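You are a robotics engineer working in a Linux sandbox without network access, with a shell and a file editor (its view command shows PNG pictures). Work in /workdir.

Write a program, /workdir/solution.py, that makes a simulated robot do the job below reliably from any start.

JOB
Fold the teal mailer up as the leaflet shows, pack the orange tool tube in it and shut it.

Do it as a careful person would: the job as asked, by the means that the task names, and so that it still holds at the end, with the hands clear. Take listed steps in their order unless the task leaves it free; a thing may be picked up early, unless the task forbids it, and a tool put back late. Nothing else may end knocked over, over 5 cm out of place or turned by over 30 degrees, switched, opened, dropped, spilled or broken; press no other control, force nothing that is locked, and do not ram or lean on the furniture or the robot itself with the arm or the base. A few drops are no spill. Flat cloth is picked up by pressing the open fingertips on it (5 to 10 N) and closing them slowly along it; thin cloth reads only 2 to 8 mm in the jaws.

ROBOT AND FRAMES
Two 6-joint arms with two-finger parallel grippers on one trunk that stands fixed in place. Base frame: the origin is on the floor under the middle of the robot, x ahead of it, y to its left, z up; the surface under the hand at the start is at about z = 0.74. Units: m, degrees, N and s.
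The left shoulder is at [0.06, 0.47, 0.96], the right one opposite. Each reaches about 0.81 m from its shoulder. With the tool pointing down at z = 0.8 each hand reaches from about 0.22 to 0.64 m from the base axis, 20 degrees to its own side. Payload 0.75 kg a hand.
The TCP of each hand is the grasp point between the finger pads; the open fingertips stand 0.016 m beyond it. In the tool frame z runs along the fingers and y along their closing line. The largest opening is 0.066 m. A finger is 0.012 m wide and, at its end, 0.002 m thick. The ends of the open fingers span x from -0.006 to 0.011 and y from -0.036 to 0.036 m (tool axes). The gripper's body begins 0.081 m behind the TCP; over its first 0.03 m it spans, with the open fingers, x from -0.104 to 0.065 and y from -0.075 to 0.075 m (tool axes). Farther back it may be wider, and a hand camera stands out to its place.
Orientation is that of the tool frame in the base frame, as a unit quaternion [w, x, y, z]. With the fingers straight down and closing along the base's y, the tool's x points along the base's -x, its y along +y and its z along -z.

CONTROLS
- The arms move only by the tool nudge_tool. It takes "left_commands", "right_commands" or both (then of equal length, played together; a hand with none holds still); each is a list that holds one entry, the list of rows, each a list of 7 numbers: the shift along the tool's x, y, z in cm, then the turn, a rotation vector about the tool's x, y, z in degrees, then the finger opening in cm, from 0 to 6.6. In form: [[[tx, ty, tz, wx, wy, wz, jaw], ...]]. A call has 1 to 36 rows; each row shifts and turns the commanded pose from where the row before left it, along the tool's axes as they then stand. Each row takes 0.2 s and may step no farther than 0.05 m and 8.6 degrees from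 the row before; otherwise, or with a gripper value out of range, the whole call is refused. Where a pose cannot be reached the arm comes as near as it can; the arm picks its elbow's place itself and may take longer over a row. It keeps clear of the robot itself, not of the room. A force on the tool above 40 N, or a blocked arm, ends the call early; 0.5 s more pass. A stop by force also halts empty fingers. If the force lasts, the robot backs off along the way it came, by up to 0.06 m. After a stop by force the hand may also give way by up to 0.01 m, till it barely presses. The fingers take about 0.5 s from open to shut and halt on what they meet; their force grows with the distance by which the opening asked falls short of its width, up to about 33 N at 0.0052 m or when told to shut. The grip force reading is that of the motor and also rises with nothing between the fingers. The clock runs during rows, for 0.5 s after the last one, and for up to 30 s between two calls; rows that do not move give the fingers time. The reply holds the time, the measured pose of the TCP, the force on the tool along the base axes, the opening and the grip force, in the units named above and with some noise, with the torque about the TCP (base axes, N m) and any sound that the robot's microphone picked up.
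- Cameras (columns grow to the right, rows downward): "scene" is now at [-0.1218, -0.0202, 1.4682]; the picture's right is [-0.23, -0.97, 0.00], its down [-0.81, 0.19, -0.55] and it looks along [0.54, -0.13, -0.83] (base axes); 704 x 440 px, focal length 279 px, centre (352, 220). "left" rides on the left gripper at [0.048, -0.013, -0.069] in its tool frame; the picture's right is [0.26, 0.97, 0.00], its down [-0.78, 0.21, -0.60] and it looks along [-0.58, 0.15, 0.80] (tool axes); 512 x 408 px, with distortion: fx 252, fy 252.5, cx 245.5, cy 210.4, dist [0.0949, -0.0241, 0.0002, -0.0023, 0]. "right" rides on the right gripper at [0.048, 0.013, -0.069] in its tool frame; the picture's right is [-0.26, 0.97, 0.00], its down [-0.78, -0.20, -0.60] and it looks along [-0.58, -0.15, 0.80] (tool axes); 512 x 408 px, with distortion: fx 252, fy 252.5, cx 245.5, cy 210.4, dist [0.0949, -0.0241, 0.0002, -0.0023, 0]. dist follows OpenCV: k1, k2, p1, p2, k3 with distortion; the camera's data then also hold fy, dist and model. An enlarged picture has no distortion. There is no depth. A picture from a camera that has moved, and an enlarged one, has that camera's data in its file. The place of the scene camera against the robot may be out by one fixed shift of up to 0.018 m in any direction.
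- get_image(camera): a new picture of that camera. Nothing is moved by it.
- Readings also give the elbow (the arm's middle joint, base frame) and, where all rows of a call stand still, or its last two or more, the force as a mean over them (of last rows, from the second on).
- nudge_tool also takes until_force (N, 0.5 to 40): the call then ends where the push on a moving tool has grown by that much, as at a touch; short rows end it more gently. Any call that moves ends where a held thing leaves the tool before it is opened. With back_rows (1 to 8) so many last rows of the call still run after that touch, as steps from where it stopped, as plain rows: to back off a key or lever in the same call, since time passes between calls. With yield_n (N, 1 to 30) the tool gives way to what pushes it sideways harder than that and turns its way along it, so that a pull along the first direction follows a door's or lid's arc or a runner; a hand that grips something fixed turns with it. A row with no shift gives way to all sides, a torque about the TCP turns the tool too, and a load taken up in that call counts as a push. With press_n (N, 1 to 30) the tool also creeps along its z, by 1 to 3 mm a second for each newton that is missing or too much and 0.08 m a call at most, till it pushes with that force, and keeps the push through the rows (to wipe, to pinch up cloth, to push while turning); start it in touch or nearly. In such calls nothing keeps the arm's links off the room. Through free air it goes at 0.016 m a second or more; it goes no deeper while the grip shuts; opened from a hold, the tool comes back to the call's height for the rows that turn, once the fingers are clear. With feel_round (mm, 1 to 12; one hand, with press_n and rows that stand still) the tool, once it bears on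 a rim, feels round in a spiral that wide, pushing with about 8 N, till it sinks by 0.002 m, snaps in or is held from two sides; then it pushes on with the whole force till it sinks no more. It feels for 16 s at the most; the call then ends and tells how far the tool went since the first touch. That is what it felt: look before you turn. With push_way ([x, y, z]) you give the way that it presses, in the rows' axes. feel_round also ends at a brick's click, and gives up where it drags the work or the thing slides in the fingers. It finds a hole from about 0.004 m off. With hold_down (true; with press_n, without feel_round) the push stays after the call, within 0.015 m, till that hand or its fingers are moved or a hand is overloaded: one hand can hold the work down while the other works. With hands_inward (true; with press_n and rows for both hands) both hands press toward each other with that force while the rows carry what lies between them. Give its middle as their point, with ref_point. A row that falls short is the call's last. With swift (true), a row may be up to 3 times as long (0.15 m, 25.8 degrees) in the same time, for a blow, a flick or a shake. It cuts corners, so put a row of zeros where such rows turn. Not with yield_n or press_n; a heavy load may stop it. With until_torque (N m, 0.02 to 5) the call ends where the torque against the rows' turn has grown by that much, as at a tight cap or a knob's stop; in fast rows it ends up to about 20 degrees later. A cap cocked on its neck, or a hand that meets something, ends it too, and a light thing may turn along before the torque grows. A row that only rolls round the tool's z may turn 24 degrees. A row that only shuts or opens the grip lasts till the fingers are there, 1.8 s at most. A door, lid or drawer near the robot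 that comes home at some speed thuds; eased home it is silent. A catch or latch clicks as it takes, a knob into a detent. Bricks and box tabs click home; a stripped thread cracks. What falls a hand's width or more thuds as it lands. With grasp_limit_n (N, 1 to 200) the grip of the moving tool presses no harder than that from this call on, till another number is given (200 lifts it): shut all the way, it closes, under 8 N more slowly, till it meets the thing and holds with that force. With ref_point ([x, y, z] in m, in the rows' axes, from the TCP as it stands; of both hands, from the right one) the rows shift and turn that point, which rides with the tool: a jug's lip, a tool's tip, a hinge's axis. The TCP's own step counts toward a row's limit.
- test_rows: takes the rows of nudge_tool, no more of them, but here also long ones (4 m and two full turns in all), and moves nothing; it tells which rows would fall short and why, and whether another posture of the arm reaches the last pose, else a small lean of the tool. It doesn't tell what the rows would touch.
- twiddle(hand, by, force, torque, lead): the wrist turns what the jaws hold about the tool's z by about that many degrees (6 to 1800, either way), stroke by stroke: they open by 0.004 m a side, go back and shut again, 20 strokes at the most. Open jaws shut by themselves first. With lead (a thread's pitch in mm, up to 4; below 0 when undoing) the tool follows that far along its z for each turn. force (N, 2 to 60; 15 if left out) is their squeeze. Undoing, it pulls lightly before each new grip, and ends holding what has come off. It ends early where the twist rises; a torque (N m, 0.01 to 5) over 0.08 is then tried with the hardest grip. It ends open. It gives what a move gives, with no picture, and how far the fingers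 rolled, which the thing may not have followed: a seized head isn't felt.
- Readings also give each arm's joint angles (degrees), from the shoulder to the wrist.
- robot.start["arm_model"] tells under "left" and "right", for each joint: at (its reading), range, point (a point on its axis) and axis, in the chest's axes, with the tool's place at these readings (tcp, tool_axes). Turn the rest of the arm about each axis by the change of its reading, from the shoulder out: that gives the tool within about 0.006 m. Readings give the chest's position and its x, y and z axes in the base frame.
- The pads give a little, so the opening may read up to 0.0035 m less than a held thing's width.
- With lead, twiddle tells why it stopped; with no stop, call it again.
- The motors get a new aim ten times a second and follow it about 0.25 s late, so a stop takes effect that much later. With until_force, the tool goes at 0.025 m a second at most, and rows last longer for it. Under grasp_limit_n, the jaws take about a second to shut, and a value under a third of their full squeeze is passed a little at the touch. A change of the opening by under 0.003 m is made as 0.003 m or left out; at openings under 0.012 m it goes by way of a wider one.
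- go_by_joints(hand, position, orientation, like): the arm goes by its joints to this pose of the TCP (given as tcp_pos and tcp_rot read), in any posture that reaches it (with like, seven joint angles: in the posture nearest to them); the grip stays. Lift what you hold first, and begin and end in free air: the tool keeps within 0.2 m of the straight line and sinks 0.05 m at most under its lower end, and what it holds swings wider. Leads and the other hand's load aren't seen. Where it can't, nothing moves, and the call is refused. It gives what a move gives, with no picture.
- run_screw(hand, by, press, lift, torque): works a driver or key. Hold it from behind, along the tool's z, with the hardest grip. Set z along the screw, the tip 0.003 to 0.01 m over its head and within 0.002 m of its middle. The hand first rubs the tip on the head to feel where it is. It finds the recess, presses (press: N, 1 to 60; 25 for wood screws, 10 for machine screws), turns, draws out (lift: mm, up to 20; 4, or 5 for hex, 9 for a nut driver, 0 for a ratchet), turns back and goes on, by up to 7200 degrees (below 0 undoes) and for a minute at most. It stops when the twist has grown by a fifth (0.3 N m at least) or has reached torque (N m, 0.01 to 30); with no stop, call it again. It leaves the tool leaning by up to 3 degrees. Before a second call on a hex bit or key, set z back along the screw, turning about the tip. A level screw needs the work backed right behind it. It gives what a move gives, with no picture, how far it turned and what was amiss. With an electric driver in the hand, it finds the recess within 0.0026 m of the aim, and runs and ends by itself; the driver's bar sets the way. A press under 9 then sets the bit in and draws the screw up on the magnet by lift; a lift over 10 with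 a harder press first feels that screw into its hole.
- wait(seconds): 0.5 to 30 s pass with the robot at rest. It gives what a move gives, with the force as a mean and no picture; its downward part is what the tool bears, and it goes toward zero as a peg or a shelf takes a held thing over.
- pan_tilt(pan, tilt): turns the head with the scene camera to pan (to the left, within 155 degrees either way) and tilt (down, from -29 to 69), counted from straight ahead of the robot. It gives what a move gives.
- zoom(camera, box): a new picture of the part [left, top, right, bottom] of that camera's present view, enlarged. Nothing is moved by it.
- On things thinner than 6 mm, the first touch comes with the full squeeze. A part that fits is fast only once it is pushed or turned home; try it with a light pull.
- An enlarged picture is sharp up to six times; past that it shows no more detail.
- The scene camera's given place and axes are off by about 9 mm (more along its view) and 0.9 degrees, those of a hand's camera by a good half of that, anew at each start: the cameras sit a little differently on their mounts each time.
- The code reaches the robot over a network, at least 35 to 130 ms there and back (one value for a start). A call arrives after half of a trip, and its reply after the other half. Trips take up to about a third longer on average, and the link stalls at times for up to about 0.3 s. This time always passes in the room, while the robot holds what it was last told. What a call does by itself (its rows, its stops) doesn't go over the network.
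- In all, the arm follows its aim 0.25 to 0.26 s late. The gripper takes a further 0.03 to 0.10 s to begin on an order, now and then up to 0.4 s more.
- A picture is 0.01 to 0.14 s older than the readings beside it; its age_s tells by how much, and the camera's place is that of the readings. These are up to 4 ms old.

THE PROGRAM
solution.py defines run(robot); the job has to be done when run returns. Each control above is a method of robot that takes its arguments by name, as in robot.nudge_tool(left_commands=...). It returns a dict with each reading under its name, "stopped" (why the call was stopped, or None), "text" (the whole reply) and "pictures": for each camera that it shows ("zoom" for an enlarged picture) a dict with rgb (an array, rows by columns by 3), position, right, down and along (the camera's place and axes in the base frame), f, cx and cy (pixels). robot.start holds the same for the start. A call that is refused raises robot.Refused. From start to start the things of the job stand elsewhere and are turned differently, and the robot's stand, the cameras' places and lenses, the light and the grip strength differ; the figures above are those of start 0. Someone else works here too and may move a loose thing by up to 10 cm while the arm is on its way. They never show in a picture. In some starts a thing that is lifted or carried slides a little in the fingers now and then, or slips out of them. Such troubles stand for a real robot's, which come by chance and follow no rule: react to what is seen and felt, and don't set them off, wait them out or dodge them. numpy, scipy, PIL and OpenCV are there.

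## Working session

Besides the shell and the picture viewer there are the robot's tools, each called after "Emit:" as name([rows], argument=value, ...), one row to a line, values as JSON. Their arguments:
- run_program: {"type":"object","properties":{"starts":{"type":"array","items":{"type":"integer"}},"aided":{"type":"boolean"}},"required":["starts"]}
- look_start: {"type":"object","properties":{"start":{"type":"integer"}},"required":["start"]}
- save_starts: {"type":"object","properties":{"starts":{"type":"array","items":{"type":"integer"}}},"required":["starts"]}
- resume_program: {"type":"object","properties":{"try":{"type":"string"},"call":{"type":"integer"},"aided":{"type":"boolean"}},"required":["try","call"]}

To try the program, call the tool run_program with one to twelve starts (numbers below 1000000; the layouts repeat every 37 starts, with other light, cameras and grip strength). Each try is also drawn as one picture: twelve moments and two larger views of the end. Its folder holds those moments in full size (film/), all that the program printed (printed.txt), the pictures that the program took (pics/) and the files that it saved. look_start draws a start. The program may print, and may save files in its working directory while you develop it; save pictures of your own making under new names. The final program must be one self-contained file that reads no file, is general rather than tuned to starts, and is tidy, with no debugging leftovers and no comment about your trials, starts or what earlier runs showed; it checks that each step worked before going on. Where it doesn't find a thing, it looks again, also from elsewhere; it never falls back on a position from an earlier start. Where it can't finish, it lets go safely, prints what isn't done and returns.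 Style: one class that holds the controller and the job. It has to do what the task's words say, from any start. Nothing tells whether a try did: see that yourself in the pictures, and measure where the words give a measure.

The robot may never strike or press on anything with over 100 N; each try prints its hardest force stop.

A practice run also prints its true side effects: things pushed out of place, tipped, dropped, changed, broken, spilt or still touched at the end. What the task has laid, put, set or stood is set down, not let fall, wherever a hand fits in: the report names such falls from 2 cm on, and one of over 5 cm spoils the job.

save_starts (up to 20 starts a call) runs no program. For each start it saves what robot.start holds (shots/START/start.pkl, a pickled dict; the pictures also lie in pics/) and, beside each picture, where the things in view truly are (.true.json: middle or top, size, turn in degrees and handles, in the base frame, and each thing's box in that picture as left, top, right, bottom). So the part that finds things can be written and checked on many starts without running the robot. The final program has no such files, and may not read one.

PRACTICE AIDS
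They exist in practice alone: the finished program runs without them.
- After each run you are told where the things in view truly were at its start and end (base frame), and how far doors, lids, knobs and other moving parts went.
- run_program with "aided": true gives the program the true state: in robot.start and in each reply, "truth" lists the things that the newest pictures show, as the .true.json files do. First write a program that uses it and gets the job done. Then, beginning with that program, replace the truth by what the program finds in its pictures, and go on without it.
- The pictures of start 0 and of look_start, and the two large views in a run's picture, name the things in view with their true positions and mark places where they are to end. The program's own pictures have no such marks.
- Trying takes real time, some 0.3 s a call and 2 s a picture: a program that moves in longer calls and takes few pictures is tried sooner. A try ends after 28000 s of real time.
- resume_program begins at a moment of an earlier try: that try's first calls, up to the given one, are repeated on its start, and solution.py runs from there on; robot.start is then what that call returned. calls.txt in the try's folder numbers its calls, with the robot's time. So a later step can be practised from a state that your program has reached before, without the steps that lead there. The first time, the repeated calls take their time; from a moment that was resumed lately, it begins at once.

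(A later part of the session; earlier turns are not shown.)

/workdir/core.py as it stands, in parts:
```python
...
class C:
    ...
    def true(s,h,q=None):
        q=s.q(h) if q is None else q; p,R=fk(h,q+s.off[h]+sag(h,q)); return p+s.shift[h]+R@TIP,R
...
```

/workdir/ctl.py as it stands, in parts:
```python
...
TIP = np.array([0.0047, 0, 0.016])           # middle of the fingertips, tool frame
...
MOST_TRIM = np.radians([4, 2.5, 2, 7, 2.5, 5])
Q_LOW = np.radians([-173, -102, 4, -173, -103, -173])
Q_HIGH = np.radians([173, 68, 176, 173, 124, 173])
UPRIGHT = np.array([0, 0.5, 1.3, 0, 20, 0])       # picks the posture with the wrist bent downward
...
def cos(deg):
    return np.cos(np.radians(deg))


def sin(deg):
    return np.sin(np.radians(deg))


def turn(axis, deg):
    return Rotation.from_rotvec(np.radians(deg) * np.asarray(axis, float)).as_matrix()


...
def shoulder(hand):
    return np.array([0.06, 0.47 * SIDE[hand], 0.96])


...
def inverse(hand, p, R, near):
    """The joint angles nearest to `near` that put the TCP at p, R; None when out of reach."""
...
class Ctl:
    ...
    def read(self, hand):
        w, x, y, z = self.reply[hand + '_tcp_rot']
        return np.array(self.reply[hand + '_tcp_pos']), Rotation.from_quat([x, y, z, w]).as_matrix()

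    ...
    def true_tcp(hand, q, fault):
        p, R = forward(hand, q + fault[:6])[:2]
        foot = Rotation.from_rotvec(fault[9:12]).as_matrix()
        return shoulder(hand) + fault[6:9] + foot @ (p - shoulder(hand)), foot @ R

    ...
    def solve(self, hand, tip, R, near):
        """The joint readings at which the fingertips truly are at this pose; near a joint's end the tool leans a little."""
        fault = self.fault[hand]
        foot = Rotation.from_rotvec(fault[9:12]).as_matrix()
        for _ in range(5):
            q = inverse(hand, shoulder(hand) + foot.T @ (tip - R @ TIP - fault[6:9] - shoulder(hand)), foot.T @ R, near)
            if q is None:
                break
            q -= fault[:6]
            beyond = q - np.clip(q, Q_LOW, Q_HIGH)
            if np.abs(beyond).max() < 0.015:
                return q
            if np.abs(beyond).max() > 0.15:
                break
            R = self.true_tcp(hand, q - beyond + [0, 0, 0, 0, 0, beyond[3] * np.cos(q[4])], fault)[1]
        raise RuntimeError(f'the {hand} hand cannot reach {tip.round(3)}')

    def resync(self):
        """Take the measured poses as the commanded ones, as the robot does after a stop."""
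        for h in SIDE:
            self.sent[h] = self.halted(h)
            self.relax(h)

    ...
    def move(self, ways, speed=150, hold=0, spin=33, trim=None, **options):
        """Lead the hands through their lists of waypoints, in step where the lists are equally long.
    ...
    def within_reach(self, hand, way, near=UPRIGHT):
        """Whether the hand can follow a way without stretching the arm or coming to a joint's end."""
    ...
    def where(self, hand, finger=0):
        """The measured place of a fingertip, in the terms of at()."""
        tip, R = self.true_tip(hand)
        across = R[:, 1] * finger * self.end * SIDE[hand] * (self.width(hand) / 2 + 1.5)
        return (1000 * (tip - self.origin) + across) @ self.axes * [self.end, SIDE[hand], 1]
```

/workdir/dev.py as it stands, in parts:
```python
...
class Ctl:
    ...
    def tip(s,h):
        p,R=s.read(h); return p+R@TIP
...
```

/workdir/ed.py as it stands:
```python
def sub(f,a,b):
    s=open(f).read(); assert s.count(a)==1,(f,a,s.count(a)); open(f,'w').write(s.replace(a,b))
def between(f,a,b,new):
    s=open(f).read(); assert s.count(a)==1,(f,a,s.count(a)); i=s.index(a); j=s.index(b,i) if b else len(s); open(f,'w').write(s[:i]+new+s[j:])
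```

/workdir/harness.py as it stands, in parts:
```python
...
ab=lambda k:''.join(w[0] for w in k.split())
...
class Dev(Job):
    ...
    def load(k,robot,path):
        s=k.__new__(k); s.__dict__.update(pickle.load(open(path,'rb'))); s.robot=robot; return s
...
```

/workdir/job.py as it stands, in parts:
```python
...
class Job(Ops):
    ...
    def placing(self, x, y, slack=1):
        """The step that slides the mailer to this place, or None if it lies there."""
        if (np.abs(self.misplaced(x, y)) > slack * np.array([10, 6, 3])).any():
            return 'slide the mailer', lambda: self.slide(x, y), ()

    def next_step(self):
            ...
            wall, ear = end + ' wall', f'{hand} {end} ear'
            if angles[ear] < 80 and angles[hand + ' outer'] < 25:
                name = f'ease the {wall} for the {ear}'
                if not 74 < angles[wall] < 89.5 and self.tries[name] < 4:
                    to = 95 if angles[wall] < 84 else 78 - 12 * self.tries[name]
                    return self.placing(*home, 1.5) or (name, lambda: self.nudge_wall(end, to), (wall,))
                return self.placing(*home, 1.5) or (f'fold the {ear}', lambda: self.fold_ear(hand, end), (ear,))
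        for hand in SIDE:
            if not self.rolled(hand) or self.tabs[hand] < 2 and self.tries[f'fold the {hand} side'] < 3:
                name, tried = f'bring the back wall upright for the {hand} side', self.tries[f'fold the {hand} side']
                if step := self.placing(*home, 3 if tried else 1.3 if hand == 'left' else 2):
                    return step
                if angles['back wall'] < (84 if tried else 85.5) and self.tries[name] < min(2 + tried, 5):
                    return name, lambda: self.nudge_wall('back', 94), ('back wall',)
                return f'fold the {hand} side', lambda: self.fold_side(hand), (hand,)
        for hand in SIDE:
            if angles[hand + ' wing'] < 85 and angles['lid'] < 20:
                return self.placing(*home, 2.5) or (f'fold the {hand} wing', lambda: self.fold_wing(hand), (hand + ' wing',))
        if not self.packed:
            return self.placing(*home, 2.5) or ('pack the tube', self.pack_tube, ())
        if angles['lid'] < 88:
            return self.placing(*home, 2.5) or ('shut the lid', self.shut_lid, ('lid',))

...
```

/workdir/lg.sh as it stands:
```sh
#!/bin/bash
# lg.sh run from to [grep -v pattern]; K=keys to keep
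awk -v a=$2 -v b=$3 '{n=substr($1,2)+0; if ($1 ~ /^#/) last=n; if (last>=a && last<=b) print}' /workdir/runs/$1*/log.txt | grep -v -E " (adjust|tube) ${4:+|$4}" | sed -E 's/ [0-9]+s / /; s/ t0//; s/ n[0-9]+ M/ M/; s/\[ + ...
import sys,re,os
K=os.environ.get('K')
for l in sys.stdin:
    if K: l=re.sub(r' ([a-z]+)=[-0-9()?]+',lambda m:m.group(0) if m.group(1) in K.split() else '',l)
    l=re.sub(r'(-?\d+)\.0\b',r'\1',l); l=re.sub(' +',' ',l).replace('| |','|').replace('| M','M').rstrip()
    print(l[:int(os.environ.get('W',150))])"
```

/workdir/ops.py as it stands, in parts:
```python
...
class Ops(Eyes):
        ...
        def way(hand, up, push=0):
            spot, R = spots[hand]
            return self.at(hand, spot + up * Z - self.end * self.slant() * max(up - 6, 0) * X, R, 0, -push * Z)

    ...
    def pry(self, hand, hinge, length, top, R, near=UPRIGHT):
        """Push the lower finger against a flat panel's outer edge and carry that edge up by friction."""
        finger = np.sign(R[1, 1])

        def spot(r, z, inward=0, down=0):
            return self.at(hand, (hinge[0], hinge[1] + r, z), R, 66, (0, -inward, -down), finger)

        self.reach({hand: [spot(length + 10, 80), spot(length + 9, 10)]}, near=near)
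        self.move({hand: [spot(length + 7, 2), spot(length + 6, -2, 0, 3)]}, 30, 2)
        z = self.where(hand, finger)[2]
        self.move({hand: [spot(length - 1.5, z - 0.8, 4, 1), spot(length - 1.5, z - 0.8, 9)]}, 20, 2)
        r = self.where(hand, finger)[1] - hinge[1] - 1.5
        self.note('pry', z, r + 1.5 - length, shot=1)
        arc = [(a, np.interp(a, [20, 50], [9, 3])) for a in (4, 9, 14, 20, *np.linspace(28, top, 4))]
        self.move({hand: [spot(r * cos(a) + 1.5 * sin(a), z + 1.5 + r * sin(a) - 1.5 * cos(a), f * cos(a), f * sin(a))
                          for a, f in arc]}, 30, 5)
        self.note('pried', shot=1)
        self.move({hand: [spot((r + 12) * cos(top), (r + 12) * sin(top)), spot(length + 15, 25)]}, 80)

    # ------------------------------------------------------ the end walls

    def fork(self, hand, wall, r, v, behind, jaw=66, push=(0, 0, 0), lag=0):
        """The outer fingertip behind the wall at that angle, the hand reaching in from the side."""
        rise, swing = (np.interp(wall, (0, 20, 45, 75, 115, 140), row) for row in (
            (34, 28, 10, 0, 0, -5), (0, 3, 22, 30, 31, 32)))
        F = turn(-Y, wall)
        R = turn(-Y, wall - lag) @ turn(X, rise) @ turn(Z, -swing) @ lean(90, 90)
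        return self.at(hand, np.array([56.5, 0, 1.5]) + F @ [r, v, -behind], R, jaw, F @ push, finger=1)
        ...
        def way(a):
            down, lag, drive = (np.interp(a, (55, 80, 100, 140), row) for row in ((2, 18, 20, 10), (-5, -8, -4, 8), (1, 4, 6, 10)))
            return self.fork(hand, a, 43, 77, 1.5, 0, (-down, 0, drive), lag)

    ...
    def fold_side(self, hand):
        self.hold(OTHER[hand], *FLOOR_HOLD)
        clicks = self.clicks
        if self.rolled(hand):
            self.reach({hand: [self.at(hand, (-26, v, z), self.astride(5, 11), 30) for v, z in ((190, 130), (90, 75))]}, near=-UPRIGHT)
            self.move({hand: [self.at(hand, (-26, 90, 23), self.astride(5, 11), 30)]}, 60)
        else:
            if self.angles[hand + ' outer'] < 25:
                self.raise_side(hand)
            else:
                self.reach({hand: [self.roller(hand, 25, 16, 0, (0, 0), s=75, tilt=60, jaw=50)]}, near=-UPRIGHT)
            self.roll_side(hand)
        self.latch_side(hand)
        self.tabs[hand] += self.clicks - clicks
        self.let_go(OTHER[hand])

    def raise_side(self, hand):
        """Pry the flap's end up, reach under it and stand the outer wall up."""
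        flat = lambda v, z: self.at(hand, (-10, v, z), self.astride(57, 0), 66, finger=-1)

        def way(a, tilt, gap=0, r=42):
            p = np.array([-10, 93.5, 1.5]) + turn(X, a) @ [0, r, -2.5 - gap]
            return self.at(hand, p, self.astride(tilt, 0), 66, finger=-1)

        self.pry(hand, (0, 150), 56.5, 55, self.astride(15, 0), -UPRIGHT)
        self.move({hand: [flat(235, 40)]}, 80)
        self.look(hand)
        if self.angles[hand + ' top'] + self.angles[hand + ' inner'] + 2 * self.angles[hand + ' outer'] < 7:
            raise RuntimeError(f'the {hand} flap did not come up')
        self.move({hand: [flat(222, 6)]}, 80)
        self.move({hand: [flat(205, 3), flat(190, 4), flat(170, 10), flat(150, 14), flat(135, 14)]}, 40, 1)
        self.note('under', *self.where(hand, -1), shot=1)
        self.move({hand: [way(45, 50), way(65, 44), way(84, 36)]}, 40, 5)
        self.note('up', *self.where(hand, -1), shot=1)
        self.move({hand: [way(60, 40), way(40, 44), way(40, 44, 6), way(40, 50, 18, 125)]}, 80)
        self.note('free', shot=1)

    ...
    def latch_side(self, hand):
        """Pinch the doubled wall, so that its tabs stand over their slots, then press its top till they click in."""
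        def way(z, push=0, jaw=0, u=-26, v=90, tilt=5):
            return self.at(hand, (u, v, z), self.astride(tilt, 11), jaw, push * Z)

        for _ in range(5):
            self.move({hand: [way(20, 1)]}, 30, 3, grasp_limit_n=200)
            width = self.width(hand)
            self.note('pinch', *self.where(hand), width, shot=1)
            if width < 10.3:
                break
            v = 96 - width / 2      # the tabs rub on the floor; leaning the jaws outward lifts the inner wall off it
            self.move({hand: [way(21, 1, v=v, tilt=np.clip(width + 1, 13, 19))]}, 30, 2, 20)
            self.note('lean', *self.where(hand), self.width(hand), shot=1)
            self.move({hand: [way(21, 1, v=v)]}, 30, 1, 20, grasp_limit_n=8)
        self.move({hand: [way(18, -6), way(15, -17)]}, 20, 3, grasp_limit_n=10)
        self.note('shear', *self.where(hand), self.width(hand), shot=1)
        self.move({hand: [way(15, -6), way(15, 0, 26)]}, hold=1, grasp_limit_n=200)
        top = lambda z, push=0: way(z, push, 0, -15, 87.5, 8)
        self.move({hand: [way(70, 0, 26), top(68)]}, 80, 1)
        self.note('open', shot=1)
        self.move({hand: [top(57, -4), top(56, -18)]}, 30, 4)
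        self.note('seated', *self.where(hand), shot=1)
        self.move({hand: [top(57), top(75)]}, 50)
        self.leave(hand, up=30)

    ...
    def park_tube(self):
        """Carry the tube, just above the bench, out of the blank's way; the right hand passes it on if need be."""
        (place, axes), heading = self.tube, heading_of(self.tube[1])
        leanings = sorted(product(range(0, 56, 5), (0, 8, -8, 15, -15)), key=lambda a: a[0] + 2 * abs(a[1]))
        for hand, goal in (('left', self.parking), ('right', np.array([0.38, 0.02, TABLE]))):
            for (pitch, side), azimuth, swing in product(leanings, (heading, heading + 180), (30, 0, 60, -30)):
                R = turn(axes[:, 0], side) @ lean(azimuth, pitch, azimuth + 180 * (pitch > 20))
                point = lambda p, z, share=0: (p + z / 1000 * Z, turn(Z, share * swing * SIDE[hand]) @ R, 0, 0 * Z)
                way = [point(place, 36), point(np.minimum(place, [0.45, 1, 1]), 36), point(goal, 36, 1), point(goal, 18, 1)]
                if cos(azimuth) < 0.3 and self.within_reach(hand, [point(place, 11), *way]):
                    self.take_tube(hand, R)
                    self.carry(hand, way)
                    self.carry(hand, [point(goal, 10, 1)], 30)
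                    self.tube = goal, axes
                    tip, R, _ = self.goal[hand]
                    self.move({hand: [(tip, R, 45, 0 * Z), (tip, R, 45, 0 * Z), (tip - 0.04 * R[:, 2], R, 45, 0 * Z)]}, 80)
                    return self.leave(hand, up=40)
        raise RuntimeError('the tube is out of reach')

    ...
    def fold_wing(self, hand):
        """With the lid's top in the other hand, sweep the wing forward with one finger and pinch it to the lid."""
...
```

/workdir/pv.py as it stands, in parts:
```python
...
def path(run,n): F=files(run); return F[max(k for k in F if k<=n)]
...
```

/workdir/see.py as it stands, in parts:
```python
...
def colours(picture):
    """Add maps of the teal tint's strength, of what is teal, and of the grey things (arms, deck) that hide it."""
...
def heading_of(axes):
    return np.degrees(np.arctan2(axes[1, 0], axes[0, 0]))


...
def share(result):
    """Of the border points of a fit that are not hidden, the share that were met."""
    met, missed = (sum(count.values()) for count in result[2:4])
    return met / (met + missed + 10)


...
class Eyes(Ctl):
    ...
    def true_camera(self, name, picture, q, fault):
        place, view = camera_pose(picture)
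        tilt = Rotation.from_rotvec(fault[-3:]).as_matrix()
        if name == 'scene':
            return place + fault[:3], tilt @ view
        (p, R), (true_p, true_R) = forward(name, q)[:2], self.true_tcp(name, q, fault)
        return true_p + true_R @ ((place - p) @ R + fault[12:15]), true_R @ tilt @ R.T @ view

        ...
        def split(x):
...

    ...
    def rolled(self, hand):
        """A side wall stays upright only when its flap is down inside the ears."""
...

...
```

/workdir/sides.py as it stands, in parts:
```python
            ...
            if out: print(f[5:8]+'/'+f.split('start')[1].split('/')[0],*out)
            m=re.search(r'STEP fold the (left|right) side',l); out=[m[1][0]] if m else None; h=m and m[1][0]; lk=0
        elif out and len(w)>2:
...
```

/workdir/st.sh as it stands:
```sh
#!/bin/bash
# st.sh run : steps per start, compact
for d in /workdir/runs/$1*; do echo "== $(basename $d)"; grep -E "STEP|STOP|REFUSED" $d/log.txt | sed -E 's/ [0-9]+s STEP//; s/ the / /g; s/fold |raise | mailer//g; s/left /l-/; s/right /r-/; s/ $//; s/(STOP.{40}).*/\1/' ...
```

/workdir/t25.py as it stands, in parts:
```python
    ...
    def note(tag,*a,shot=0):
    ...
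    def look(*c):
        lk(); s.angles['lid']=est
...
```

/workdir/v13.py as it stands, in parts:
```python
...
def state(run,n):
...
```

```bash
cd /workdir && python3 - <<'E'
from ed import *
between('ctl.py','''        """The joint readings at which the fingertips truly are at this pose; near''','''    def resync(''','''        """The joint readings at which the fingertips truly are at this pose; at the forearm's last twist the tool leans a little."""
        fault = self.fault[hand]
        foot = Rotation.from_rotvec(fault[9:12]).as_matrix()
        for _ in range(5):
            q = inverse(hand, shoulder(hand) + foot.T @ (tip - R @ TIP - fault[6:9] - shoulder(hand)), foot.T @ R, near)
            if q is None:
                break
            q -= fault[:6]
            if (Q_LOW < q).all() and (q < Q_HIGH).all():
                return q
            beyond = q[3] - np.clip(q[3], Q_LOW[3] + 0.02, Q_HIGH[3] - 0.02)
            R = self.true_tcp(hand, q + beyond * np.array([0, 0, 0, -1, 0, np.cos(q[4])]), fault)[1]
        raise RuntimeError(f'the {hand} hand cannot reach {tip.round(3)}')

''')
sub('ctl.py','Q_LOW = np.radians([-173, -102, 4, -173, -103, -173])','Q_LOW = np.radians([-175, -104, 2, -174, -105, -175])')
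sub('ctl.py','Q_HIGH = np.radians([173, 68, 176, 173, 124, 173])','Q_HIGH = np.radians([175, 70, 178, 174, 126, 175])')
# park: the approach has to be within reach too
sub('ops.py',"self.within_reach(hand, [point(place, 11), *way]):","self.within_reach(hand, [point(place - 0.11 * R[:, 2], 11), point(place, 11), *way]):")
# pry: the card keeps its length; what gives is the hold
between('ops.py','''        r = self.where(hand, finger)[1] - hinge[1] - 1.5
''','''    # ------------------------------------------------------ the end walls''','''        give, r = self.where(hand, finger)[1] - hinge[1] - length, length - 1.5      # the whole mailer gives a little
        self.note('pry', z, give, shot=1)
        arc = [(a, np.interp(a, [20, 50], [9, 3])) for a in (4, 9, 14, 20, *np.linspace(28, top, 4))]
        self.move({hand: [spot(give + r * cos(a) + 1.5 * sin(a), z + 1.5 + r * sin(a) - 1.5 * cos(a), f * cos(a), f * sin(a))
                          for a, f in arc]}, 30, 5)
        self.note('pried', shot=1)
        self.move({hand: [spot((r + 12) * cos(top), (r + 12) * sin(top)), spot(length + 15, 25)]}, 80)

''')
sub('ops.py',"2 * self.angles[hand + ' outer'] < 7:","2 * self.angles[hand + ' outer'] < 5:")
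between('ops.py','''        for _ in range(5):
            self.move({hand: [way(20, 1)]}''','''            self.move({hand: [way(21, 1, v=v, tilt''','''        for enough in (9.3, 9.3, 9.8, 10.3, 10.3):
            self.move({hand: [way(20, 1)]}, 30, 3, grasp_limit_n=200)
            width = self.width(hand)
            self.note('pinch', *self.where(hand), width, shot=1)
            if width < enough:
                break
            v = 96 - width / 2      # the tabs rub on the floor; leaning the jaws outward lifts the inner wall off it
''')
between('job.py','''            if not self.rolled(hand) or self.tabs''','''                if step := self.placing(*home, 3 if''','''            if self.rolled(hand) and self.tabs[hand] < 2 and self.tries[f'latch the {hand} side'] < 3:
                return self.placing(*home, 3) or (f'latch the {hand} side', lambda: self.fold_side(hand), (hand,))
            if not self.rolled(hand):
                name, tried = f'bring the back wall upright for the {hand} side', self.tries[f'fold the {hand} side']
''')
sub('job.py',"lambda: self.fold_wing(hand), (hand + ' wing',))","lambda: self.fold_wing(hand), (hand + ' wing', hand))")
sub('ops.py',"        self.tabs[hand] += self.clicks - clicks\n","        self.tabs[hand] += self.clicks - clicks\n")
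sub('ops.py',"""        else:
            if self.angles[hand + ' outer'] < 25:
                self.raise_side""","""        else:
            self.tabs[hand] = 0
            if self.angles[hand + ' outer'] < 25:
                self.raise_side""")
E
sed -i 's/STEP fold the (left|right) side/STEP (?:fold|latch) the (left|right) side/' sides.py
python3 - <<'E'
from v13 import *
s=state('066_start10',22)
def take(h,R): print(h,R[:,2].round(2)); raise StopIteration
s.take_tube=take
try: s.park_tube()
except StopIteration: pass
# reach of park_tube over many tube poses
import collections; C=collections.Counter(); rng=np.random.default_rng(0)
for i in range(150):
    p=np.array([rng.uniform(.3,.6),rng.uniform(-.1,.25),.74]); s.tube=p,turn(Z,rng.uniform(0,360)); s.parking[1]=rng.uniform(.34,.41)
    def take(h,R): C[h]+=1; raise StopIteration
    s.take_tube=take
    try: s.park_tube()
    except StopIteration: pass
    except RuntimeError as e: print(p.round(2),round(heading_of(s.tube[1])),end='; ')
print(C)
import pickle,glob,json
T=[]
for f in glob.glob('shots/*/pics/*scene.true.json'):
    for t in (lambda j:j if isinstance(j,list) else j.get('things',[]))(json.load(open(f))):
        if 'tube' in t['name']: T.append((*t['centre'][:2],t['yaw']))
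print(np.array(sorted(set(T))).round(2).tolist())
E
python3 - <<'E'
from v13 import *
for run in('066_start5','066_start8','066_start11','065_start0','065_start16'):
    L=open(glob.glob(f'runs/{run}/log.txt')[0]).read().split('\n')
    for i,l in enumerate(L):
        if 'STEP fold the right wing' in l or 'STEP pack the tube' in l and 'wing' in ''.join(x for x in L[i-25:i] if 'STEP' in x):
            n=[int(x.split()[0][1:]) for x in L[i-3:i] if ' look ' in x][-1]; h='left' if 'right' in l else 'right'
            s=state(run,n-1); s.seen=lambda b:None; P=colours(load(pv.path(run,n))); s.picture=lambda points=None:(P,s.true_camera('scene',P,None,s.fault['scene'])); s.look(h+' wing',h); print(run,h,{ab(k):round(v) for k,v in s.angles.items() if k.startswith(h) and 'ear' not in k},end='; ')
E
```

```text
left [ 0.17 -0.02 -0.98]
[ 0.58 -0.08  0.74] -57; Counter({'left': 137, 'right': 12})
[[0.43, 0.12, 177.0], [0.44, 0.14, -35.0], [0.45, 0.14, -14.0], [0.47, 0.24, -21.0], [0.47, 0.03, 171.0], [0.48, 0.18, 11.0], [0.49, 0.28, -32.0], [0.5, 0.09, -16.0], [0.5, 0.04, -56.0], [0.51, 0.08, -139.0], [0.52, 0.22, -32.0], [0.52, 0.2, 27.0], [0.52, 0.21, 0.0], [0.52, 0.15, -12.0], [0.54, 0.15, -7.0], [0.54, 0.05, -9.0], [0.54, 0.09, -12.0], [0.55, 0.1, 5.0], [0.56, 0.13, -156.0], [0.59, 0.01, 170.0]]
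066_start5 left {'lo': 43, 'lt': 65, 'li': 53, 'lw': 100}; 066_start5 right {'ro': 89, 'rt': 92, 'ri': 87, 'rw': 99}; 066_start8 left {'lo': 89, 'lt': 92, 'li': 87, 'lw': 98}; 066_start8 right {'ro': 89, 'rt': 92, 'ri': 87, 'rw': 98}; Traceback (most recent call last):
  File "<stdin>", line 7, in <module>
  File "/workdir/see.py", line 429, in look
    raise RuntimeError('the mailer is not to be seen')
RuntimeError: the mailer is not to be seen
```

```bash
cd /workdir && python3 - <<'E'
from v13 import *
for run in('066_start11','065_start0','065_start16'):
    L=open(glob.glob(f'runs/{run}/log.txt')[0]).read().split('\n')
    for i,l in enumerate(L):
        if 'STEP fold the right wing' in l or 'STEP pack the tube' in l and 'wing' in ''.join(x for x in L[i-25:i] if 'STEP' in x):
            x=[x for x in L[i-3:i] if ' look ' in x][-1]; n=int(x.split()[0][1:]); h='left' if 'right' in l else 'right'
            s=state(run,n-1); S=[]; s.seen=lambda b:S.append(round(share(b),2)); P=colours(load(pv.path(run,n))); s.picture=lambda points=None:(P,s.true_camera('scene',P,None,s.fault['scene']))
            try: s.look(h+' wing',h)
            except RuntimeError: print('ERR',x[:60],pv.path(run,n))
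            print(run,h,S,{ab(k):round(v) for k,v in s.angles.items() if k.startswith(h) and 'ear' not in k})
E
./st.sh 066_start11; ./st.sh 066_start8
```

```text
ERR #545 808s look 401 -1 3 sh0.87 n278 M[-3 -4 -1] -0 t0 | fw=8 /workdir/runs/066_start11/pics/598_zoom.png
066_start11 left [np.float64(0.0), np.float64(0.0), np.float64(0.0)] {'lo': 89, 'lt': 92, 'li': 87, 'lw': -1}
ERR #572 851s look 397 1 2 sh0.91 n283 M[-3 -3 -1] 0 t0 | fw=88  /workdir/runs/066_start11/pics/626_zoom.png
066_start11 right [np.float64(0.0), np.float64(0.0), np.float64(0.0)] {'ro': 89, 'rt': 92, 'ri': 87, 'rw': -1}
065_start0 left [np.float64(0.9)] {'lo': 90, 'lt': 92, 'li': 87, 'lw': 99}
065_start0 right [np.float64(0.91)] {'ro': 89, 'rt': 92, 'ri': 87, 'rw': 99}
ERR #568 868s look 389 12 1 sh0.87 n270 M[ 0 -1  0] -1 t0 | fw=8 /workdir/runs/065_start16/pics/622_zoom.png
065_start16 left [np.float64(0.0), np.float64(0.0), np.float64(0.0)] {'lo': 89, 'lt': 92, 'li': 87, 'lw': -2}
ERR #595 912s look 388 14 -0 sh0.87 n272 M[ 0  0 -1] 0 t0 | fw=8 /workdir/runs/065_start16/pics/650_zoom.png
065_start16 right [np.float64(0.0), np.float64(0.0), np.float64(0.0)] {'ro': 89, 'rt': 92, 'ri': 87, 'rw': -1}
== 066_start11
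#21 put tube aside;#36 slide;#54 measure arms;#91 back wall;#160 slide;#176 front wall;#254 slide;#275 l-back ear;#303 l-front ear;#331 r-back ear;#359 r-front ear;#387 bring back wall upr-for l-side;#406 l-side;#459 r-side;REFUSED go_by_joints it found no way there; nothing moved;#519 l-wing;#546 r-wing;#573 pack tube;#594 shut lid;
== 066_start8
#21 put tube aside;#36 slide;#54 measure arms;#91 back wall;#132 back wall;#209 slide;#225 front wall;#306 slide;#327 l-back ear;#355 l-front ear;#383 r-back ear;#411 r-front ear;#439 bring back wall upr-for l-side;#458 l-side;#481 l-side;#533 slide;#549 r-side;#607 l-wing;#634 r-wing;#661 pack tube;#682 shut lid;
```

Emit:
run_program(starts=[10,14,15,17], aided=true)

```text
start 10: the program ran to its end; ended at 1056 s after 695 calls; force stops 0; side effects: none; picture: runs/067_start10/film.png
truly, at the start (base frame, m): teal mailer middle [0.321, -0.136, 0.742], turned -56.0 degrees; orange tool tube middle [0.473, 0.027, 0.756], turned 171.0 degrees; teal mailer inside top [0.324, -0.134, 0.743], turned -56.0 degrees; teal mailer right inner wall middle [0.421, -0.284, 0.742], turned to -0.0 degrees (shut 90.0, open 0.0); teal mailer right wall top middle [0.405, -0.26, 0.742], turned to -0.0 degrees (shut 90.0, open 0.0); teal mailer right outer wall middle [0.388, -0.235, 0.742], turned to -0.0 degrees (shut 90.0, open 0.0); teal mailer right front ear middle [0.317, -0.277, 0.742], turned to -0.0 degrees (shut 90.0, open 0.0); teal mailer right back ear middle [0.453, -0.185, 0.742], turned to -0.0 degrees (shut 90.0, open 0.0); teal mailer left lid wing middle [0.401, 0.041, 0.741], turned to 0.0 degrees (shut 90.0, open 0.0); teal mailer left back ear middle [0.324, 0.005, 0.742], turned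 to 0.0 degrees (shut 90.0, open 0.0); teal mailer left wall top middle [0.237, -0.012, 0.742], turned to -0.0 degrees (shut 90.0, open 0.0); teal mailer left inner wall middle [0.22, 0.012, 0.742], turned to -0.0 degrees (shut 90.0, open 0.0); teal mailer left outer wall middle [0.253, -0.037, 0.742], turned to 0.0 degrees (shut 90.0, open 0.0); leaflet middle [0.723, -0.257, 0.873], turned -97.0 degrees; teal mailer right lid wing middle [0.515, -0.127, 0.742], turned to 0.0 degrees (shut 90.0, open 0.0); teal mailer lid middle [0.457, -0.044, 0.741], turned to -0.0 degrees (shut 90.0, open 0.0)
truly, at the end (base frame, m): teal mailer middle [0.398, -0.005, 0.741], turned -87.0 degrees; teal mailer inside top [0.402, -0.005, 0.743], turned -87.0 degrees; pin block middle [0.428, 0.485, 0.752], turned -90.0 degrees; leaflet middle [0.723, -0.257, 0.873], turned -97.0 degrees; teal mailer right wall top middle [0.402, -0.095, 0.794], turned to 93.3 degrees (shut 90.0, open 0.0); teal mailer left wall top middle [0.394, 0.085, 0.795], turned to 86.2 degrees (shut 90.0, open 0.0); teal mailer left back ear middle [0.425, 0.086, 0.766], turned to 89.5 degrees (shut 90.0, open 0.0); teal mailer left outer wall middle [0.394, 0.088, 0.768], turned to 89.5 degrees (shut 90.0, open 0.0); teal mailer right back ear middle [0.434, -0.094, 0.766], turned to 89.5 degrees (shut 90.0, open 0.0); teal mailer right outer wall middle [0.403, -0.099, 0.768], turned to 89.5 degrees (shut 90.0, open 0.0); teal mailer left inner wall middle [0.394, 0.081, 0.769], turned to 93.1 degrees (shut 90.0, open 0.0); teal mailer left lid wing middle [0.395, 0.074, 0.773], turned to 96.8 degrees (shut 90.0, open 0.0); teal mailer right lid wing middle [0.402, -0.084, 0.773], turned to 98.4 degrees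 (shut 90.0, open 0.0); teal mailer right inner wall middle [0.402, -0.092, 0.768], turned to 85.9 degrees (shut 90.0, open 0.0); teal mailer left front ear middle [0.362, 0.083, 0.767], turned to 89.5 degrees (shut 90.0, open 0.0); teal mailer right front ear middle [0.37, -0.097, 0.767], turned to 89.5 degrees (shut 90.0, open 0.0)
truly, parts that move: teal mailer right inner wall turns from 90 (shut) to 0 (open) degrees: -0 at the start, -0.2 to 109.7 on the way, 85.9 at the end; teal mailer right wall top turns from 90 (shut) to 0 (open) degrees: -0 at the start, -0.3 to 99.3 on the way, 93.3 at the end; teal mailer right outer wall turns from 90 (shut) to 0 (open) degrees: -0 at the start, -0.1 to 90.5 on the way, 89.5 at the end; teal mailer right front ear turns from 90 (shut) to 0 (open) degrees: -0 at the start, -50.3 to 172 on the way, 89.5 at the end; teal mailer right back ear turns from 90 (shut) to 0 (open) degrees: -0 at the start, -55.3 to 172 on the way, 89.5 at the end; teal mailer left lid wing turns from 90 (shut) to 0 (open) degrees: 0 at the start, -2 to 172 on the way, 96.8 at the end; teal mailer left back ear turns from 90 (shut) to 0 (open) degrees: 0 at the start, -55.3 to 172 on the way, 89.5 at the end; teal mailer left wall top turns from 90 (shut) to 0 (open) degrees: -0 at the start, -6.5 to 96.5 on the way, 86.2 at the end
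While trying to raise the front wall: the left front ear did not come up
FINISHED 1055.6
{'slide the mailer': 3, 'raise the front wall': 2}

start 14: the program ran to its end; ended at 1077 s after 691 calls; force stops 0; side effects: none; picture: runs/067_start14/film.png
truly, at the start (base frame, m): teal mailer middle [0.283, -0.068, 0.741], turned -117.0 degrees; orange tool tube middle [0.497, 0.087, 0.753], turned -16.0 degrees; teal mailer inside top [0.286, -0.07, 0.743], turned -117.0 degrees; teal mailer right lid wing middle [0.383, -0.234, 0.741], turned to 0.0 degrees (shut 90.0, open 0.0); teal mailer tuck flap middle [0.498, -0.18, 0.741], turned to -0.0 degrees (shut 90.0, open 0.0); teal mailer lid middle [0.429, -0.144, 0.741], turned to -0.0 degrees (shut 90.0, open 0.0); teal mailer left inner wall middle [0.365, 0.091, 0.741], turned to 0.0 degrees (shut 90.0, open 0.0); teal mailer left wall top middle [0.352, 0.065, 0.741], turned to 0.0 degrees (shut 90.0, open 0.0); teal mailer right back ear middle [0.303, -0.208, 0.741], turned to 0.0 degrees (shut 90.0, open 0.0); teal mailer left front ear middle [0.263, 0.071, 0.741], turned to -0.0 degrees (shut 90.0, open 0.0); teal mailer left outer wall middle [0.338, 0.038, 0.741], turned to -0.0 degrees (shut 90.0, open 0.0); yellow hose plug middle [0.374, -0.439, 0.747], turned 0.0 degrees; teal mailer back wall middle [0.357, -0.107, 0.741], turned to -0.0 degrees (shut 90.0, open 0.0); blue hose plug middle [0.329, -0.444, 0.747], turned 0.0 degrees; red hose plug middle [0.284, -0.419, 0.747], turned 0.0 degrees; teal mailer left back ear middle [0.408, -0.004, 0.741], turned to 0.0 degrees (shut 90.0, open 0.0)
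truly, at the end (base frame, m): teal mailer middle [0.4, 0.025, 0.741], turned -88.0 degrees; teal mailer inside top [0.404, 0.026, 0.743], turned -88.0 degrees; teal mailer left wall top middle [0.398, 0.116, 0.794], turned to 92.7 degrees (shut 90.0, open 0.0); teal mailer left back ear middle [0.429, 0.116, 0.766], turned to 89.5 degrees (shut 90.0, open 0.0); teal mailer left outer wall middle [0.398, 0.119, 0.768], turned to 89.5 degrees (shut 90.0, open 0.0); teal mailer left inner wall middle [0.398, 0.112, 0.768], turned to 86.5 degrees (shut 90.0, open 0.0); teal mailer left lid wing middle [0.398, 0.105, 0.773], turned to 98.3 degrees (shut 90.0, open 0.0); teal mailer right wall top middle [0.403, -0.065, 0.794], turned to 92.9 degrees (shut 90.0, open 0.0); teal mailer left front ear middle [0.366, 0.115, 0.767], turned to 89.5 degrees (shut 90.0, open 0.0); teal mailer right back ear middle [0.434, -0.064, 0.766], turned to 89.5 degrees (shut 90.0, open 0.0); teal mailer right outer wall middle [0.403, -0.068, 0.768], turned to 89.5 degrees (shut 90.0, open 0.0); teal mailer right lid wing middle [0.403, -0.054, 0.773], turned to 97.0 degrees (shut 90.0, open 0.0); teal mailer right inner wall middle [0.403, -0.061, 0.768], turned to 86.3 degrees (shut 90.0, open 0.0); yellow hose plug middle [0.374, -0.439, 0.747], turned 0.0 degrees; teal mailer right front ear middle [0.371, -0.065, 0.767], turned to 89.5 degrees (shut 90.0, open 0.0); leaflet middle [0.689, -0.05, 0.873], turned -86.0 degrees
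truly, parts that move: teal mailer right lid wing turns from 90 (shut) to 0 (open) degrees: 0 at the start, -1.7 to 172 on the way, 97 at the end; teal mailer tuck flap turns from 90 (shut) to 0 (open) degrees: -0 at the start, -0 to 122.6 on the way, 88.3 at the end; teal mailer lid turns from 90 (shut) to 0 (open) degrees: -0 at the start, -3.1 to 91.3 on the way, 91.2 at the end; teal mailer left inner wall turns from 90 (shut) to 0 (open) degrees: 0 at the start, -0.5 to 114.1 on the way, 86.5 at the end; teal mailer left wall top turns from 90 (shut) to 0 (open) degrees: 0 at the start, -0.4 to 94.9 on the way, 92.7 at the end; teal mailer right back ear turns from 90 (shut) to 0 (open) degrees: 0 at the start, -46.3 to 172 on the way, 89.5 at the end; teal mailer left front ear turns from 90 (shut) to 0 (open) degrees: -0 at the start, -27.8 to 172 on the way, 89.5 at the end; teal mailer left outer wall turns from 90 (shut) to 0 (open) degrees: -0 at the start, -0.1 to 90.8 on the way, 89.5 at the end
While trying to pack the tube: the tube has been moved
FINISHED 1077.1
{'put the tube aside': 2, 'slide the mailer': 3, 'pack the tube': 2}

start 15: the program ran to its end; ended at 262 s after 179 calls; force stops 0; side effects: none; picture: runs/067_start15/film.png
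truly, at the start (base frame, m): teal mailer middle [0.352, 0.02, 0.741], turned -104.0 degrees; orange tool tube middle [0.561, 0.126, 0.755], turned -156.0 degrees; teal mailer inside top [0.356, 0.019, 0.743], turned -104.0 degrees; teal mailer right outer wall middle [0.324, -0.097, 0.741], turned to 0.0 degrees (shut 90.0, open 0.0); teal mailer right wall top middle [0.316, -0.126, 0.741], turned to 0.0 degrees (shut 90.0, open 0.0); teal mailer right back ear middle [0.404, -0.111, 0.741], turned to 0.0 degrees (shut 90.0, open 0.0); teal mailer right inner wall middle [0.309, -0.155, 0.741], turned to 0.0 degrees (shut 90.0, open 0.0); teal mailer right front ear middle [0.245, -0.072, 0.741], turned to -0.0 degrees (shut 90.0, open 0.0); teal mailer left inner wall middle [0.395, 0.194, 0.741], turned to -0.0 degrees (shut 90.0, open 0.0); teal mailer back wall middle [0.433, 0.0, 0.741], turned to -0.0 degrees (shut 90.0, open 0.0); teal mailer front wall middle [0.272, 0.039, 0.742], turned to 0.0 degrees (shut 90.0, open 0.0); teal mailer left wall top middle [0.388, 0.165, 0.741], turned to -0.0 degrees (shut 90.0, open 0.0); teal mailer right lid wing middle [0.489, -0.118, 0.742], turned to -0.0 degrees (shut 90.0, open 0.0); teal mailer left outer wall middle [0.381, 0.136, 0.741], turned to 0.0 degrees (shut 90.0, open 0.0); teal mailer lid middle [0.512, -0.02, 0.742], turned to 0.0 degrees (shut 90.0, open 0.0); teal mailer left back ear middle [0.459, 0.111, 0.741], turned to 0.0 degrees (shut 90.0, open 0.0)
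truly, at the end (base frame, m): teal mailer middle [0.262, 0.008, 0.741], turned -115.0 degrees; orange tool tube middle [0.486, 0.402, 0.753], turned -126.0 degrees; teal mailer inside top [0.265, 0.006, 0.743], turned -115.0 degrees; teal mailer right lid wing middle [0.285, -0.115, 0.849], turned to 0.0 degrees (shut 90.0, open 0.0); red hose plug middle [0.384, -0.419, 0.747], turned 0.0 degrees; blue hose plug middle [0.429, -0.444, 0.747], turned 0.0 degrees; yellow hose plug middle [0.474, -0.439, 0.747], turned 0.0 degrees; teal mailer tuck flap middle [0.338, -0.028, 0.925], turned to -0.0 degrees (shut 90.0, open 0.0); teal mailer right back ear middle [0.268, -0.121, 0.766], turned to -0.3 degrees (shut 90.0, open 0.0); teal mailer lid middle [0.328, -0.023, 0.848], turned to 1.4 degrees (shut 90.0, open 0.0); green hose plug middle [0.339, -0.549, 0.747], turned 0.0 degrees; teal mailer right inner wall middle [0.186, -0.154, 0.742], turned to -0.0 degrees (shut 90.0, open 0.0); teal mailer right wall top middle [0.198, -0.127, 0.742], turned to 0.4 degrees (shut 90.0, open 0.0); teal mailer back wall middle [0.317, -0.018, 0.768], turned to 80.4 degrees (shut 90.0, open 0.0); teal mailer right outer wall middle [0.211, -0.1, 0.742], turned to 0.0 degrees (shut 90.0, open 0.0); teal mailer left lid wing middle [0.372, 0.068, 0.849], turned to -1.3 degrees (shut 90.0, open 0.0)
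truly, parts that move: teal mailer right outer wall turns from 90 (shut) to 0 (open) degrees: 0 at the start, -0.1 to 1.2 on the way, 0 at the end; teal mailer right wall top turns from 90 (shut) to 0 (open) degrees: 0 at the start, 0 to 0.5 on the way, 0.4 at the end; teal mailer right back ear turns from 90 (shut) to 0 (open) degrees: 0 at the start, -6.1 to 0 on the way, -0.3 at the end; teal mailer right inner wall turns from 90 (shut) to 0 (open) degrees: 0 at the start, 0 to 0 on the way, -0 at the end; teal mailer right front ear turns from 90 (shut) to 0 (open) degrees: -0 at the start, -0 to 0.6 on the way, 0.6 at the end; teal mailer left inner wall turns from 90 (shut) to 0 (open) degrees: -0 at the start, -0 to -0 on the way, -0 at the end; teal mailer back wall turns from 90 (shut) to 0 (open) degrees: -0 at the start, -0 to 138.8 on the way, 80.4 at the end; teal mailer front wall turns from 90 (shut) to 0 (open) degrees: 0 at the start, 0 to 3.9 on the way, 1.1 at the end
While trying to raise the back wall: the mailer is not to be seen
While trying to slide the mailer: the right hand finds no hold on the mailer
While trying to slide the mailer: the right hand finds no hold on the mailer
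While trying to slide the mailer: the right hand finds no hold on the mailer
While trying to slide the mailer: the right hand finds no hold on the mailer
While trying to slide the mailer: the right hand finds no hold on the mailer
While trying to slide the mailer: the right hand finds no hold on the mailer
While trying to slide the mailer: the right hand finds no hold on the mailer
While trying to slide the mailer: the right hand finds no hold on the mailer
While trying to slide the mailer: the right hand finds no hold on the mailer
While trying to slide the mailer: the right hand finds no hold on the mailer
While trying to slide the mailer: the right hand finds no hold on the mailer
While trying to slide the mailer: the right hand finds no hold on the mailer
While trying to slide the mailer: the right hand finds no hold on the mailer
While trying to slide the mailer: the right hand finds no hold on the mailer
While trying to slide the mailer: the right hand finds no hold on the mailer
FAILED could not slide the mailer
{'slide the mailer': 17}

start 17: the program ran to its end; ended at 952 s after 649 calls; force stops 0; side effects: none; picture: runs/067_start17/film.png
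truly, at the start (base frame, m): teal mailer middle [0.332, 0.087, 0.741], turned -93.0 degrees; orange tool tube middle [0.519, 0.212, 0.755], turned 0.0 degrees; teal mailer inside top [0.336, 0.087, 0.743], turned -93.0 degrees; teal mailer right wall top middle [0.323, -0.062, 0.741], turned to 0.0 degrees (shut 90.0, open 0.0); teal mailer right inner wall middle [0.321, -0.091, 0.741], turned to 0.0 degrees (shut 90.0, open 0.0); teal mailer right outer wall middle [0.325, -0.032, 0.741], turned to -0.0 degrees (shut 90.0, open 0.0); teal mailer right back ear middle [0.407, -0.032, 0.741], turned to -0.0 degrees (shut 90.0, open 0.0); teal mailer right front ear middle [0.244, -0.022, 0.741], turned to 0.0 degrees (shut 90.0, open 0.0); teal mailer right lid wing middle [0.492, -0.024, 0.741], turned to 0.0 degrees (shut 90.0, open 0.0); teal mailer back wall middle [0.415, 0.082, 0.741], turned to 0.0 degrees (shut 90.0, open 0.0); teal mailer front wall middle [0.25, 0.092, 0.741], turned to 0.0 degrees (shut 90.0, open 0.0); teal mailer lid middle [0.497, 0.077, 0.741], turned to -0.0 degrees (shut 90.0, open 0.0); teal mailer left inner wall middle [0.343, 0.266, 0.741], turned to 0.0 degrees (shut 90.0, open 0.0); teal mailer left wall top middle [0.341, 0.237, 0.741], turned to 0.0 degrees (shut 90.0, open 0.0); teal mailer tuck flap middle [0.574, 0.073, 0.741], turned to 0.0 degrees (shut 90.0, open 0.0); teal mailer left back ear middle [0.421, 0.197, 0.742], turned to 0.0 degrees (shut 90.0, open 0.0)
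truly, at the end (base frame, m): teal mailer middle [0.395, -0.002, 0.741], turned -90.0 degrees; orange tool tube middle [0.389, -0.003, 0.756], turned 90.0 degrees; teal mailer inside top [0.399, -0.002, 0.743], turned -90.0 degrees; teal mailer left wall top middle [0.395, 0.088, 0.794], turned to 93.0 degrees (shut 90.0, open 0.0); teal mailer left back ear middle [0.426, 0.088, 0.766], turned to 89.5 degrees (shut 90.0, open 0.0); teal mailer left outer wall middle [0.395, 0.091, 0.768], turned to 89.5 degrees (shut 90.0, open 0.0); teal mailer right wall top middle [0.395, -0.092, 0.794], turned to 92.1 degrees (shut 90.0, open 0.0); teal mailer left inner wall middle [0.395, 0.084, 0.768], turned to 86.2 degrees (shut 90.0, open 0.0); teal mailer left lid wing middle [0.395, 0.077, 0.773], turned to 98.3 degrees (shut 90.0, open 0.0); teal mailer left front ear middle [0.363, 0.088, 0.767], turned to 89.5 degrees (shut 90.0, open 0.0); yellow hose plug middle [0.424, -0.389, 0.747], turned 0.0 degrees; teal mailer right back ear middle [0.426, -0.092, 0.766], turned to 89.5 degrees (shut 90.0, open 0.0); teal mailer right outer wall middle [0.395, -0.096, 0.768], turned to 89.5 degrees (shut 90.0, open 0.0); teal mailer right lid wing middle [0.395, -0.081, 0.773], turned to 98.3 degrees (shut 90.0, open 0.0); teal mailer right inner wall middle [0.395, -0.088, 0.768], turned to 87.1 degrees (shut 90.0, open 0.0); blue hose plug middle [0.379, -0.394, 0.747], turned 0.0 degrees
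truly, parts that move: teal mailer right wall top turns from 90 (shut) to 0 (open) degrees: 0 at the start, -0.3 to 99.4 on the way, 92.1 at the end; teal mailer right inner wall turns from 90 (shut) to 0 (open) degrees: 0 at the start, -1.2 to 114.7 on the way, 87.1 at the end; teal mailer right outer wall turns from 90 (shut) to 0 (open) degrees: -0 at the start, -0.1 to 90.5 on the way, 89.5 at the end; teal mailer right back ear turns from 90 (shut) to 0 (open) degrees: -0 at the start, -31.9 to 172 on the way, 89.5 at the end; teal mailer right front ear turns from 90 (shut) to 0 (open) degrees: 0 at the start, -39.9 to 172 on the way, 89.5 at the end; teal mailer right lid wing turns from 90 (shut) to 0 (open) degrees: 0 at the start, -2.9 to 172 on the way, 98.3 at the end; teal mailer back wall turns from 90 (shut) to 0 (open) degrees: 0 at the start, 0 to 149.1 on the way, 91 at the end; teal mailer front wall turns from 90 (shut) to 0 (open) degrees: 0 at the start, 0 to 151.4 on the way, 89.3 at the end
FINISHED 951.6
{'slide the mailer': 3}
```

```bash
cd /workdir; K="bw lbe l" W=130 ./lg.sh 067_start15 125 185 | head -24; python3 sides.py 067
```

```text
#125 grip 77.6 74.4 40.4 2.6 | bw=62 lbe=13 M[-1 -5 4] -3 t3 rerr[1 -4 4]
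#130 alone 50.3 80.9 36.2 | bw=91 lbe=6 M[-13 0 0] -3 lerr[-12 4 -8]
#131 tipped 27.7 81.6 27.8 2.1 lerr[2 4 -4]
#132 look 337 0 -4 sh0.81 M[-3 -2 -1] -0 | bw=128(130) lbe=16(0)
#138 look 331 -1 -5 sh0.90 M[-2 -3 -1] 0 | bw=138 lbe=-6
#140 look 323 -10 -5 sh0.03 M[-51 12 -1] -15 | bw=136(98) lbe=-9(3)
#142 look 320 -36 -46 sh0.08 M[-67 -7 0] 25 | bw=134(96) lbe=-7(3)
#145 look 332 -7 -3 sh0.05 M[-71 12 -1] -22 | bw=75(80)
#147 look 370 48 34 sh0.10 M[-112 28 0] -59 | bw=82(80) lbe=20?
#148 look 264 11 -25 sh0.89 M[-1 -3 0] 0 | bw=79
#149 STEP slide the mailer
#150 look 264 10 -25 sh0.92 M[-1 -3 0] -0 | bw=79
#151 STEP slide the mailer
#152 look 264 10 -25 sh0.92 M[-1 -3 0] -0 | bw=79
#153 STEP slide the mailer
#154 look 264 10 -25 sh0.92 M[-1 -3 -1] -0 | bw=79
#155 STEP slide the mailer
#156 look 264 10 -25 sh0.92 M[-1 -3 -1] -0 | bw=79
#157 STEP slide the mailer
#158 look 264 10 -25 sh0.93 M[-1 -3 -1] -0 | bw=79
#159 STEP slide the mailer
#160 look 264 10 -25 sh0.92 M[-1 -3 -1] -0 | bw=79
#161 STEP slide the mailer
#162 look 264 10 -25 sh0.92 M[-1 -3 -1] -0 | bw=79
067/10 l pry -4 3/29/15 ->0/8/1 est 0/8/7 |p w10.9 70/106 |l w12.1 59/117 |p w9.0 72/108 |sh z9 w9.6 82/99 cc |o 82/98 |s z58.1 88/93
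067/10 r pry -0 0/38/15 ->0/14/2 est 0/12/7 |p w19.5 93/68 |l w15.5 61/110 |p w8.7 73/108 |sh z8 w9.9 83/97 cc |o 83/96 |s z57.0 95/86
067/14 l pry -3 0/38/15 ->0/14/1 est 0/11/10 |p w10.2 70/108 |l w12.4 61/114 |p w8.7 72/109 |sh z10 w9.6 82/99 cc |o 82/98 |s z57.2 95/86
067/14 r pry -0 0/38/15 ->0/14/-1 est 0/11/4 |p w11.2 70/105 |l w12.4 60/116 |p w8.7 73/107 |sh z9 w9.6 83/97 cc |o 83/96 |s z56.0 95/86
067/17 l pry -4 0/32/16 ->0/11/1 est 0/9/5 |p w9.0 71/109 |sh z8 w9.5 83/98 cc |o 83/96 |s z56.9 95/86
067/17 r pry -1 0/37/15 ->0/13/-1 est 0/10/5 |p w9.8 70/108 |l w12.0 61/115 |p w8.7 74/106 |sh z10 w9.5 82/99 cc |o 82/97 |s z58.2 93/88
```

```bash
cd /workdir && python3 pv.py 2 0.8 067_start15:132,138,140,148; grep -E "^#13[2-9]|^#14[0-2]" runs/067_start15/log.txt | cut -c1-150 | grep -v look; grep -h -A3 -E "STEP raise the back" runs/06[5-7]*/log.txt | head -0; for d in runs/06[5-7]*; do echo -n "$(basename $d | cut -c1-3,10-): "; awk '/STEP raise the back/{f=1} /STEP slide/{f=0} f&&/ tipped/{t=1} f&&t&&/ look /{printf "%s,%s,%s ",$4,$5,$6} f&&/pressed/{printf "[F%d s%d v%d z%d] ",$4,$5,$7,$8}' $d/log.txt | cut -c1-190; echo; done
```

```text
0650: 338,-3,-4 334,-4,-5 330,-5,-5 [F12 s5 v24 z26] 329,-6,-5 [F16 s4 v24 z26] 329,-6,-5 [F20 s2 v23 z25] 328,-6,-5 [F22 s1 v24 z24] 328,-6,-5 [F23 s0 v24 z24] 328,-6,-5 [F23 s0 v24 z23] 328,-7,-

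06510: 332,-2,-4 331,-3,-4 331,-3,-4 [F12 s0 v21 z27] 331,-3,-4 [F12 s-1 v21 z27] 331,-3,-4 [F11 s-3 v21 z25] 331,-3,-4 [F8 s-5 v22 z24] 323,-4,-5 323,-4,-5 

06516: 305,-4,-1 303,-6,-1 303,-6,-1 [F12 s0 v21 z25] 302,-6,-1 [F12 s0 v22 z25] 302,-7,-1 [F11 s-1 v21 z24] 302,-7,-1 [F10 s-2 v21 z24] 293,-8,-3 293,-8,-3 

0655: 336,-10,-3 333,-11,-4 329,-11,-4 [F12 s6 v23 z28] 328,-12,-4 [F16 s5 v23 z27] 328,-12,-4 [F21 s3 v23 z27] 328,-12,-4 [F24 s1 v23 z25] 327,-13,-4 [F25 s0 v23 z25] 327,-13,-4 [F25 s0 v23 z24] 

06610: 
06611: 333,2,-4 332,1,-4 331,0,-4 [F12 s2 v22 z27] 331,-0,-4 [F14 s1 v22 z26] 330,-1,-4 [F15 s0 v22 z26] 330,-1,-4 [F16 s0 v22 z26] 330,-1,-4 [F16 s0 v22 z26] 317,-1,-6 318,-1,-6 

0665: 338,-11,-3 336,-12,-3 336,-12,-3 335,-12,-3 [F12 s4 v22 z28] 334,-13,-3 [F16 s2 v22 z27] 334,-13,-3 [F18 s0 v22 z26] 333,-13,-3 [F19 s0 v22 z26] 333,-13,-3 [F19 s0 v22 z26] 333,-14,-3 [F19 s

0668: 338,-6,-3 338,-6,-3 335,-8,-4 332,-9,-3 [F12 s5 v23 z28] 331,-9,-3 [F16 s3 v22 z27] 331,-9,-3 [F19 s2 v23 z27] 330,-10,-3 [F21 s1 v23 z26] 330,-10,-3 [F23 s0 v23 z26] 330,-10,-3 [F23 s0 v22 

06710: 332,3,-4 331,2,-4 331,2,-4 [F12 s0 v21 z28] 331,2,-4 [F12 s-1 v21 z27] 331,2,-4 [F11 s-4 v21 z25] 331,1,-4 [F7 s-6 v21 z24] 323,1,-6 323,2,-6 

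06714: 300,2,-2 299,2,-2 300,1,-2 [F12 s-1 v23 z25] 299,1,-2 [F11 s-2 v23 z24] 299,1,-2 [F8 s-3 v23 z23] 298,1,-2 [F5 s-4 v23 z23] 290,1,-4 291,1,-4 

06715: 337,0,-4 331,-1,-5 323,-10,-5 320,-36,-46 332,-7,-3 370,48,34 264,11,-25 

06717: 337,0,-3 332,-1,-4 326,-2,-5 [F12 s7 v23 z26] 324,-3,-5 [F16 s5 v23 z26] 324,-3,-5 [F21 s3 v23 z25] 323,-3,-5 [F24 s1 v24 z24] 323,-4,-5 [F25 s0 v23 z23] 322,-5,-5 [F26 s0 v23 z23] 322,-5,-5
```

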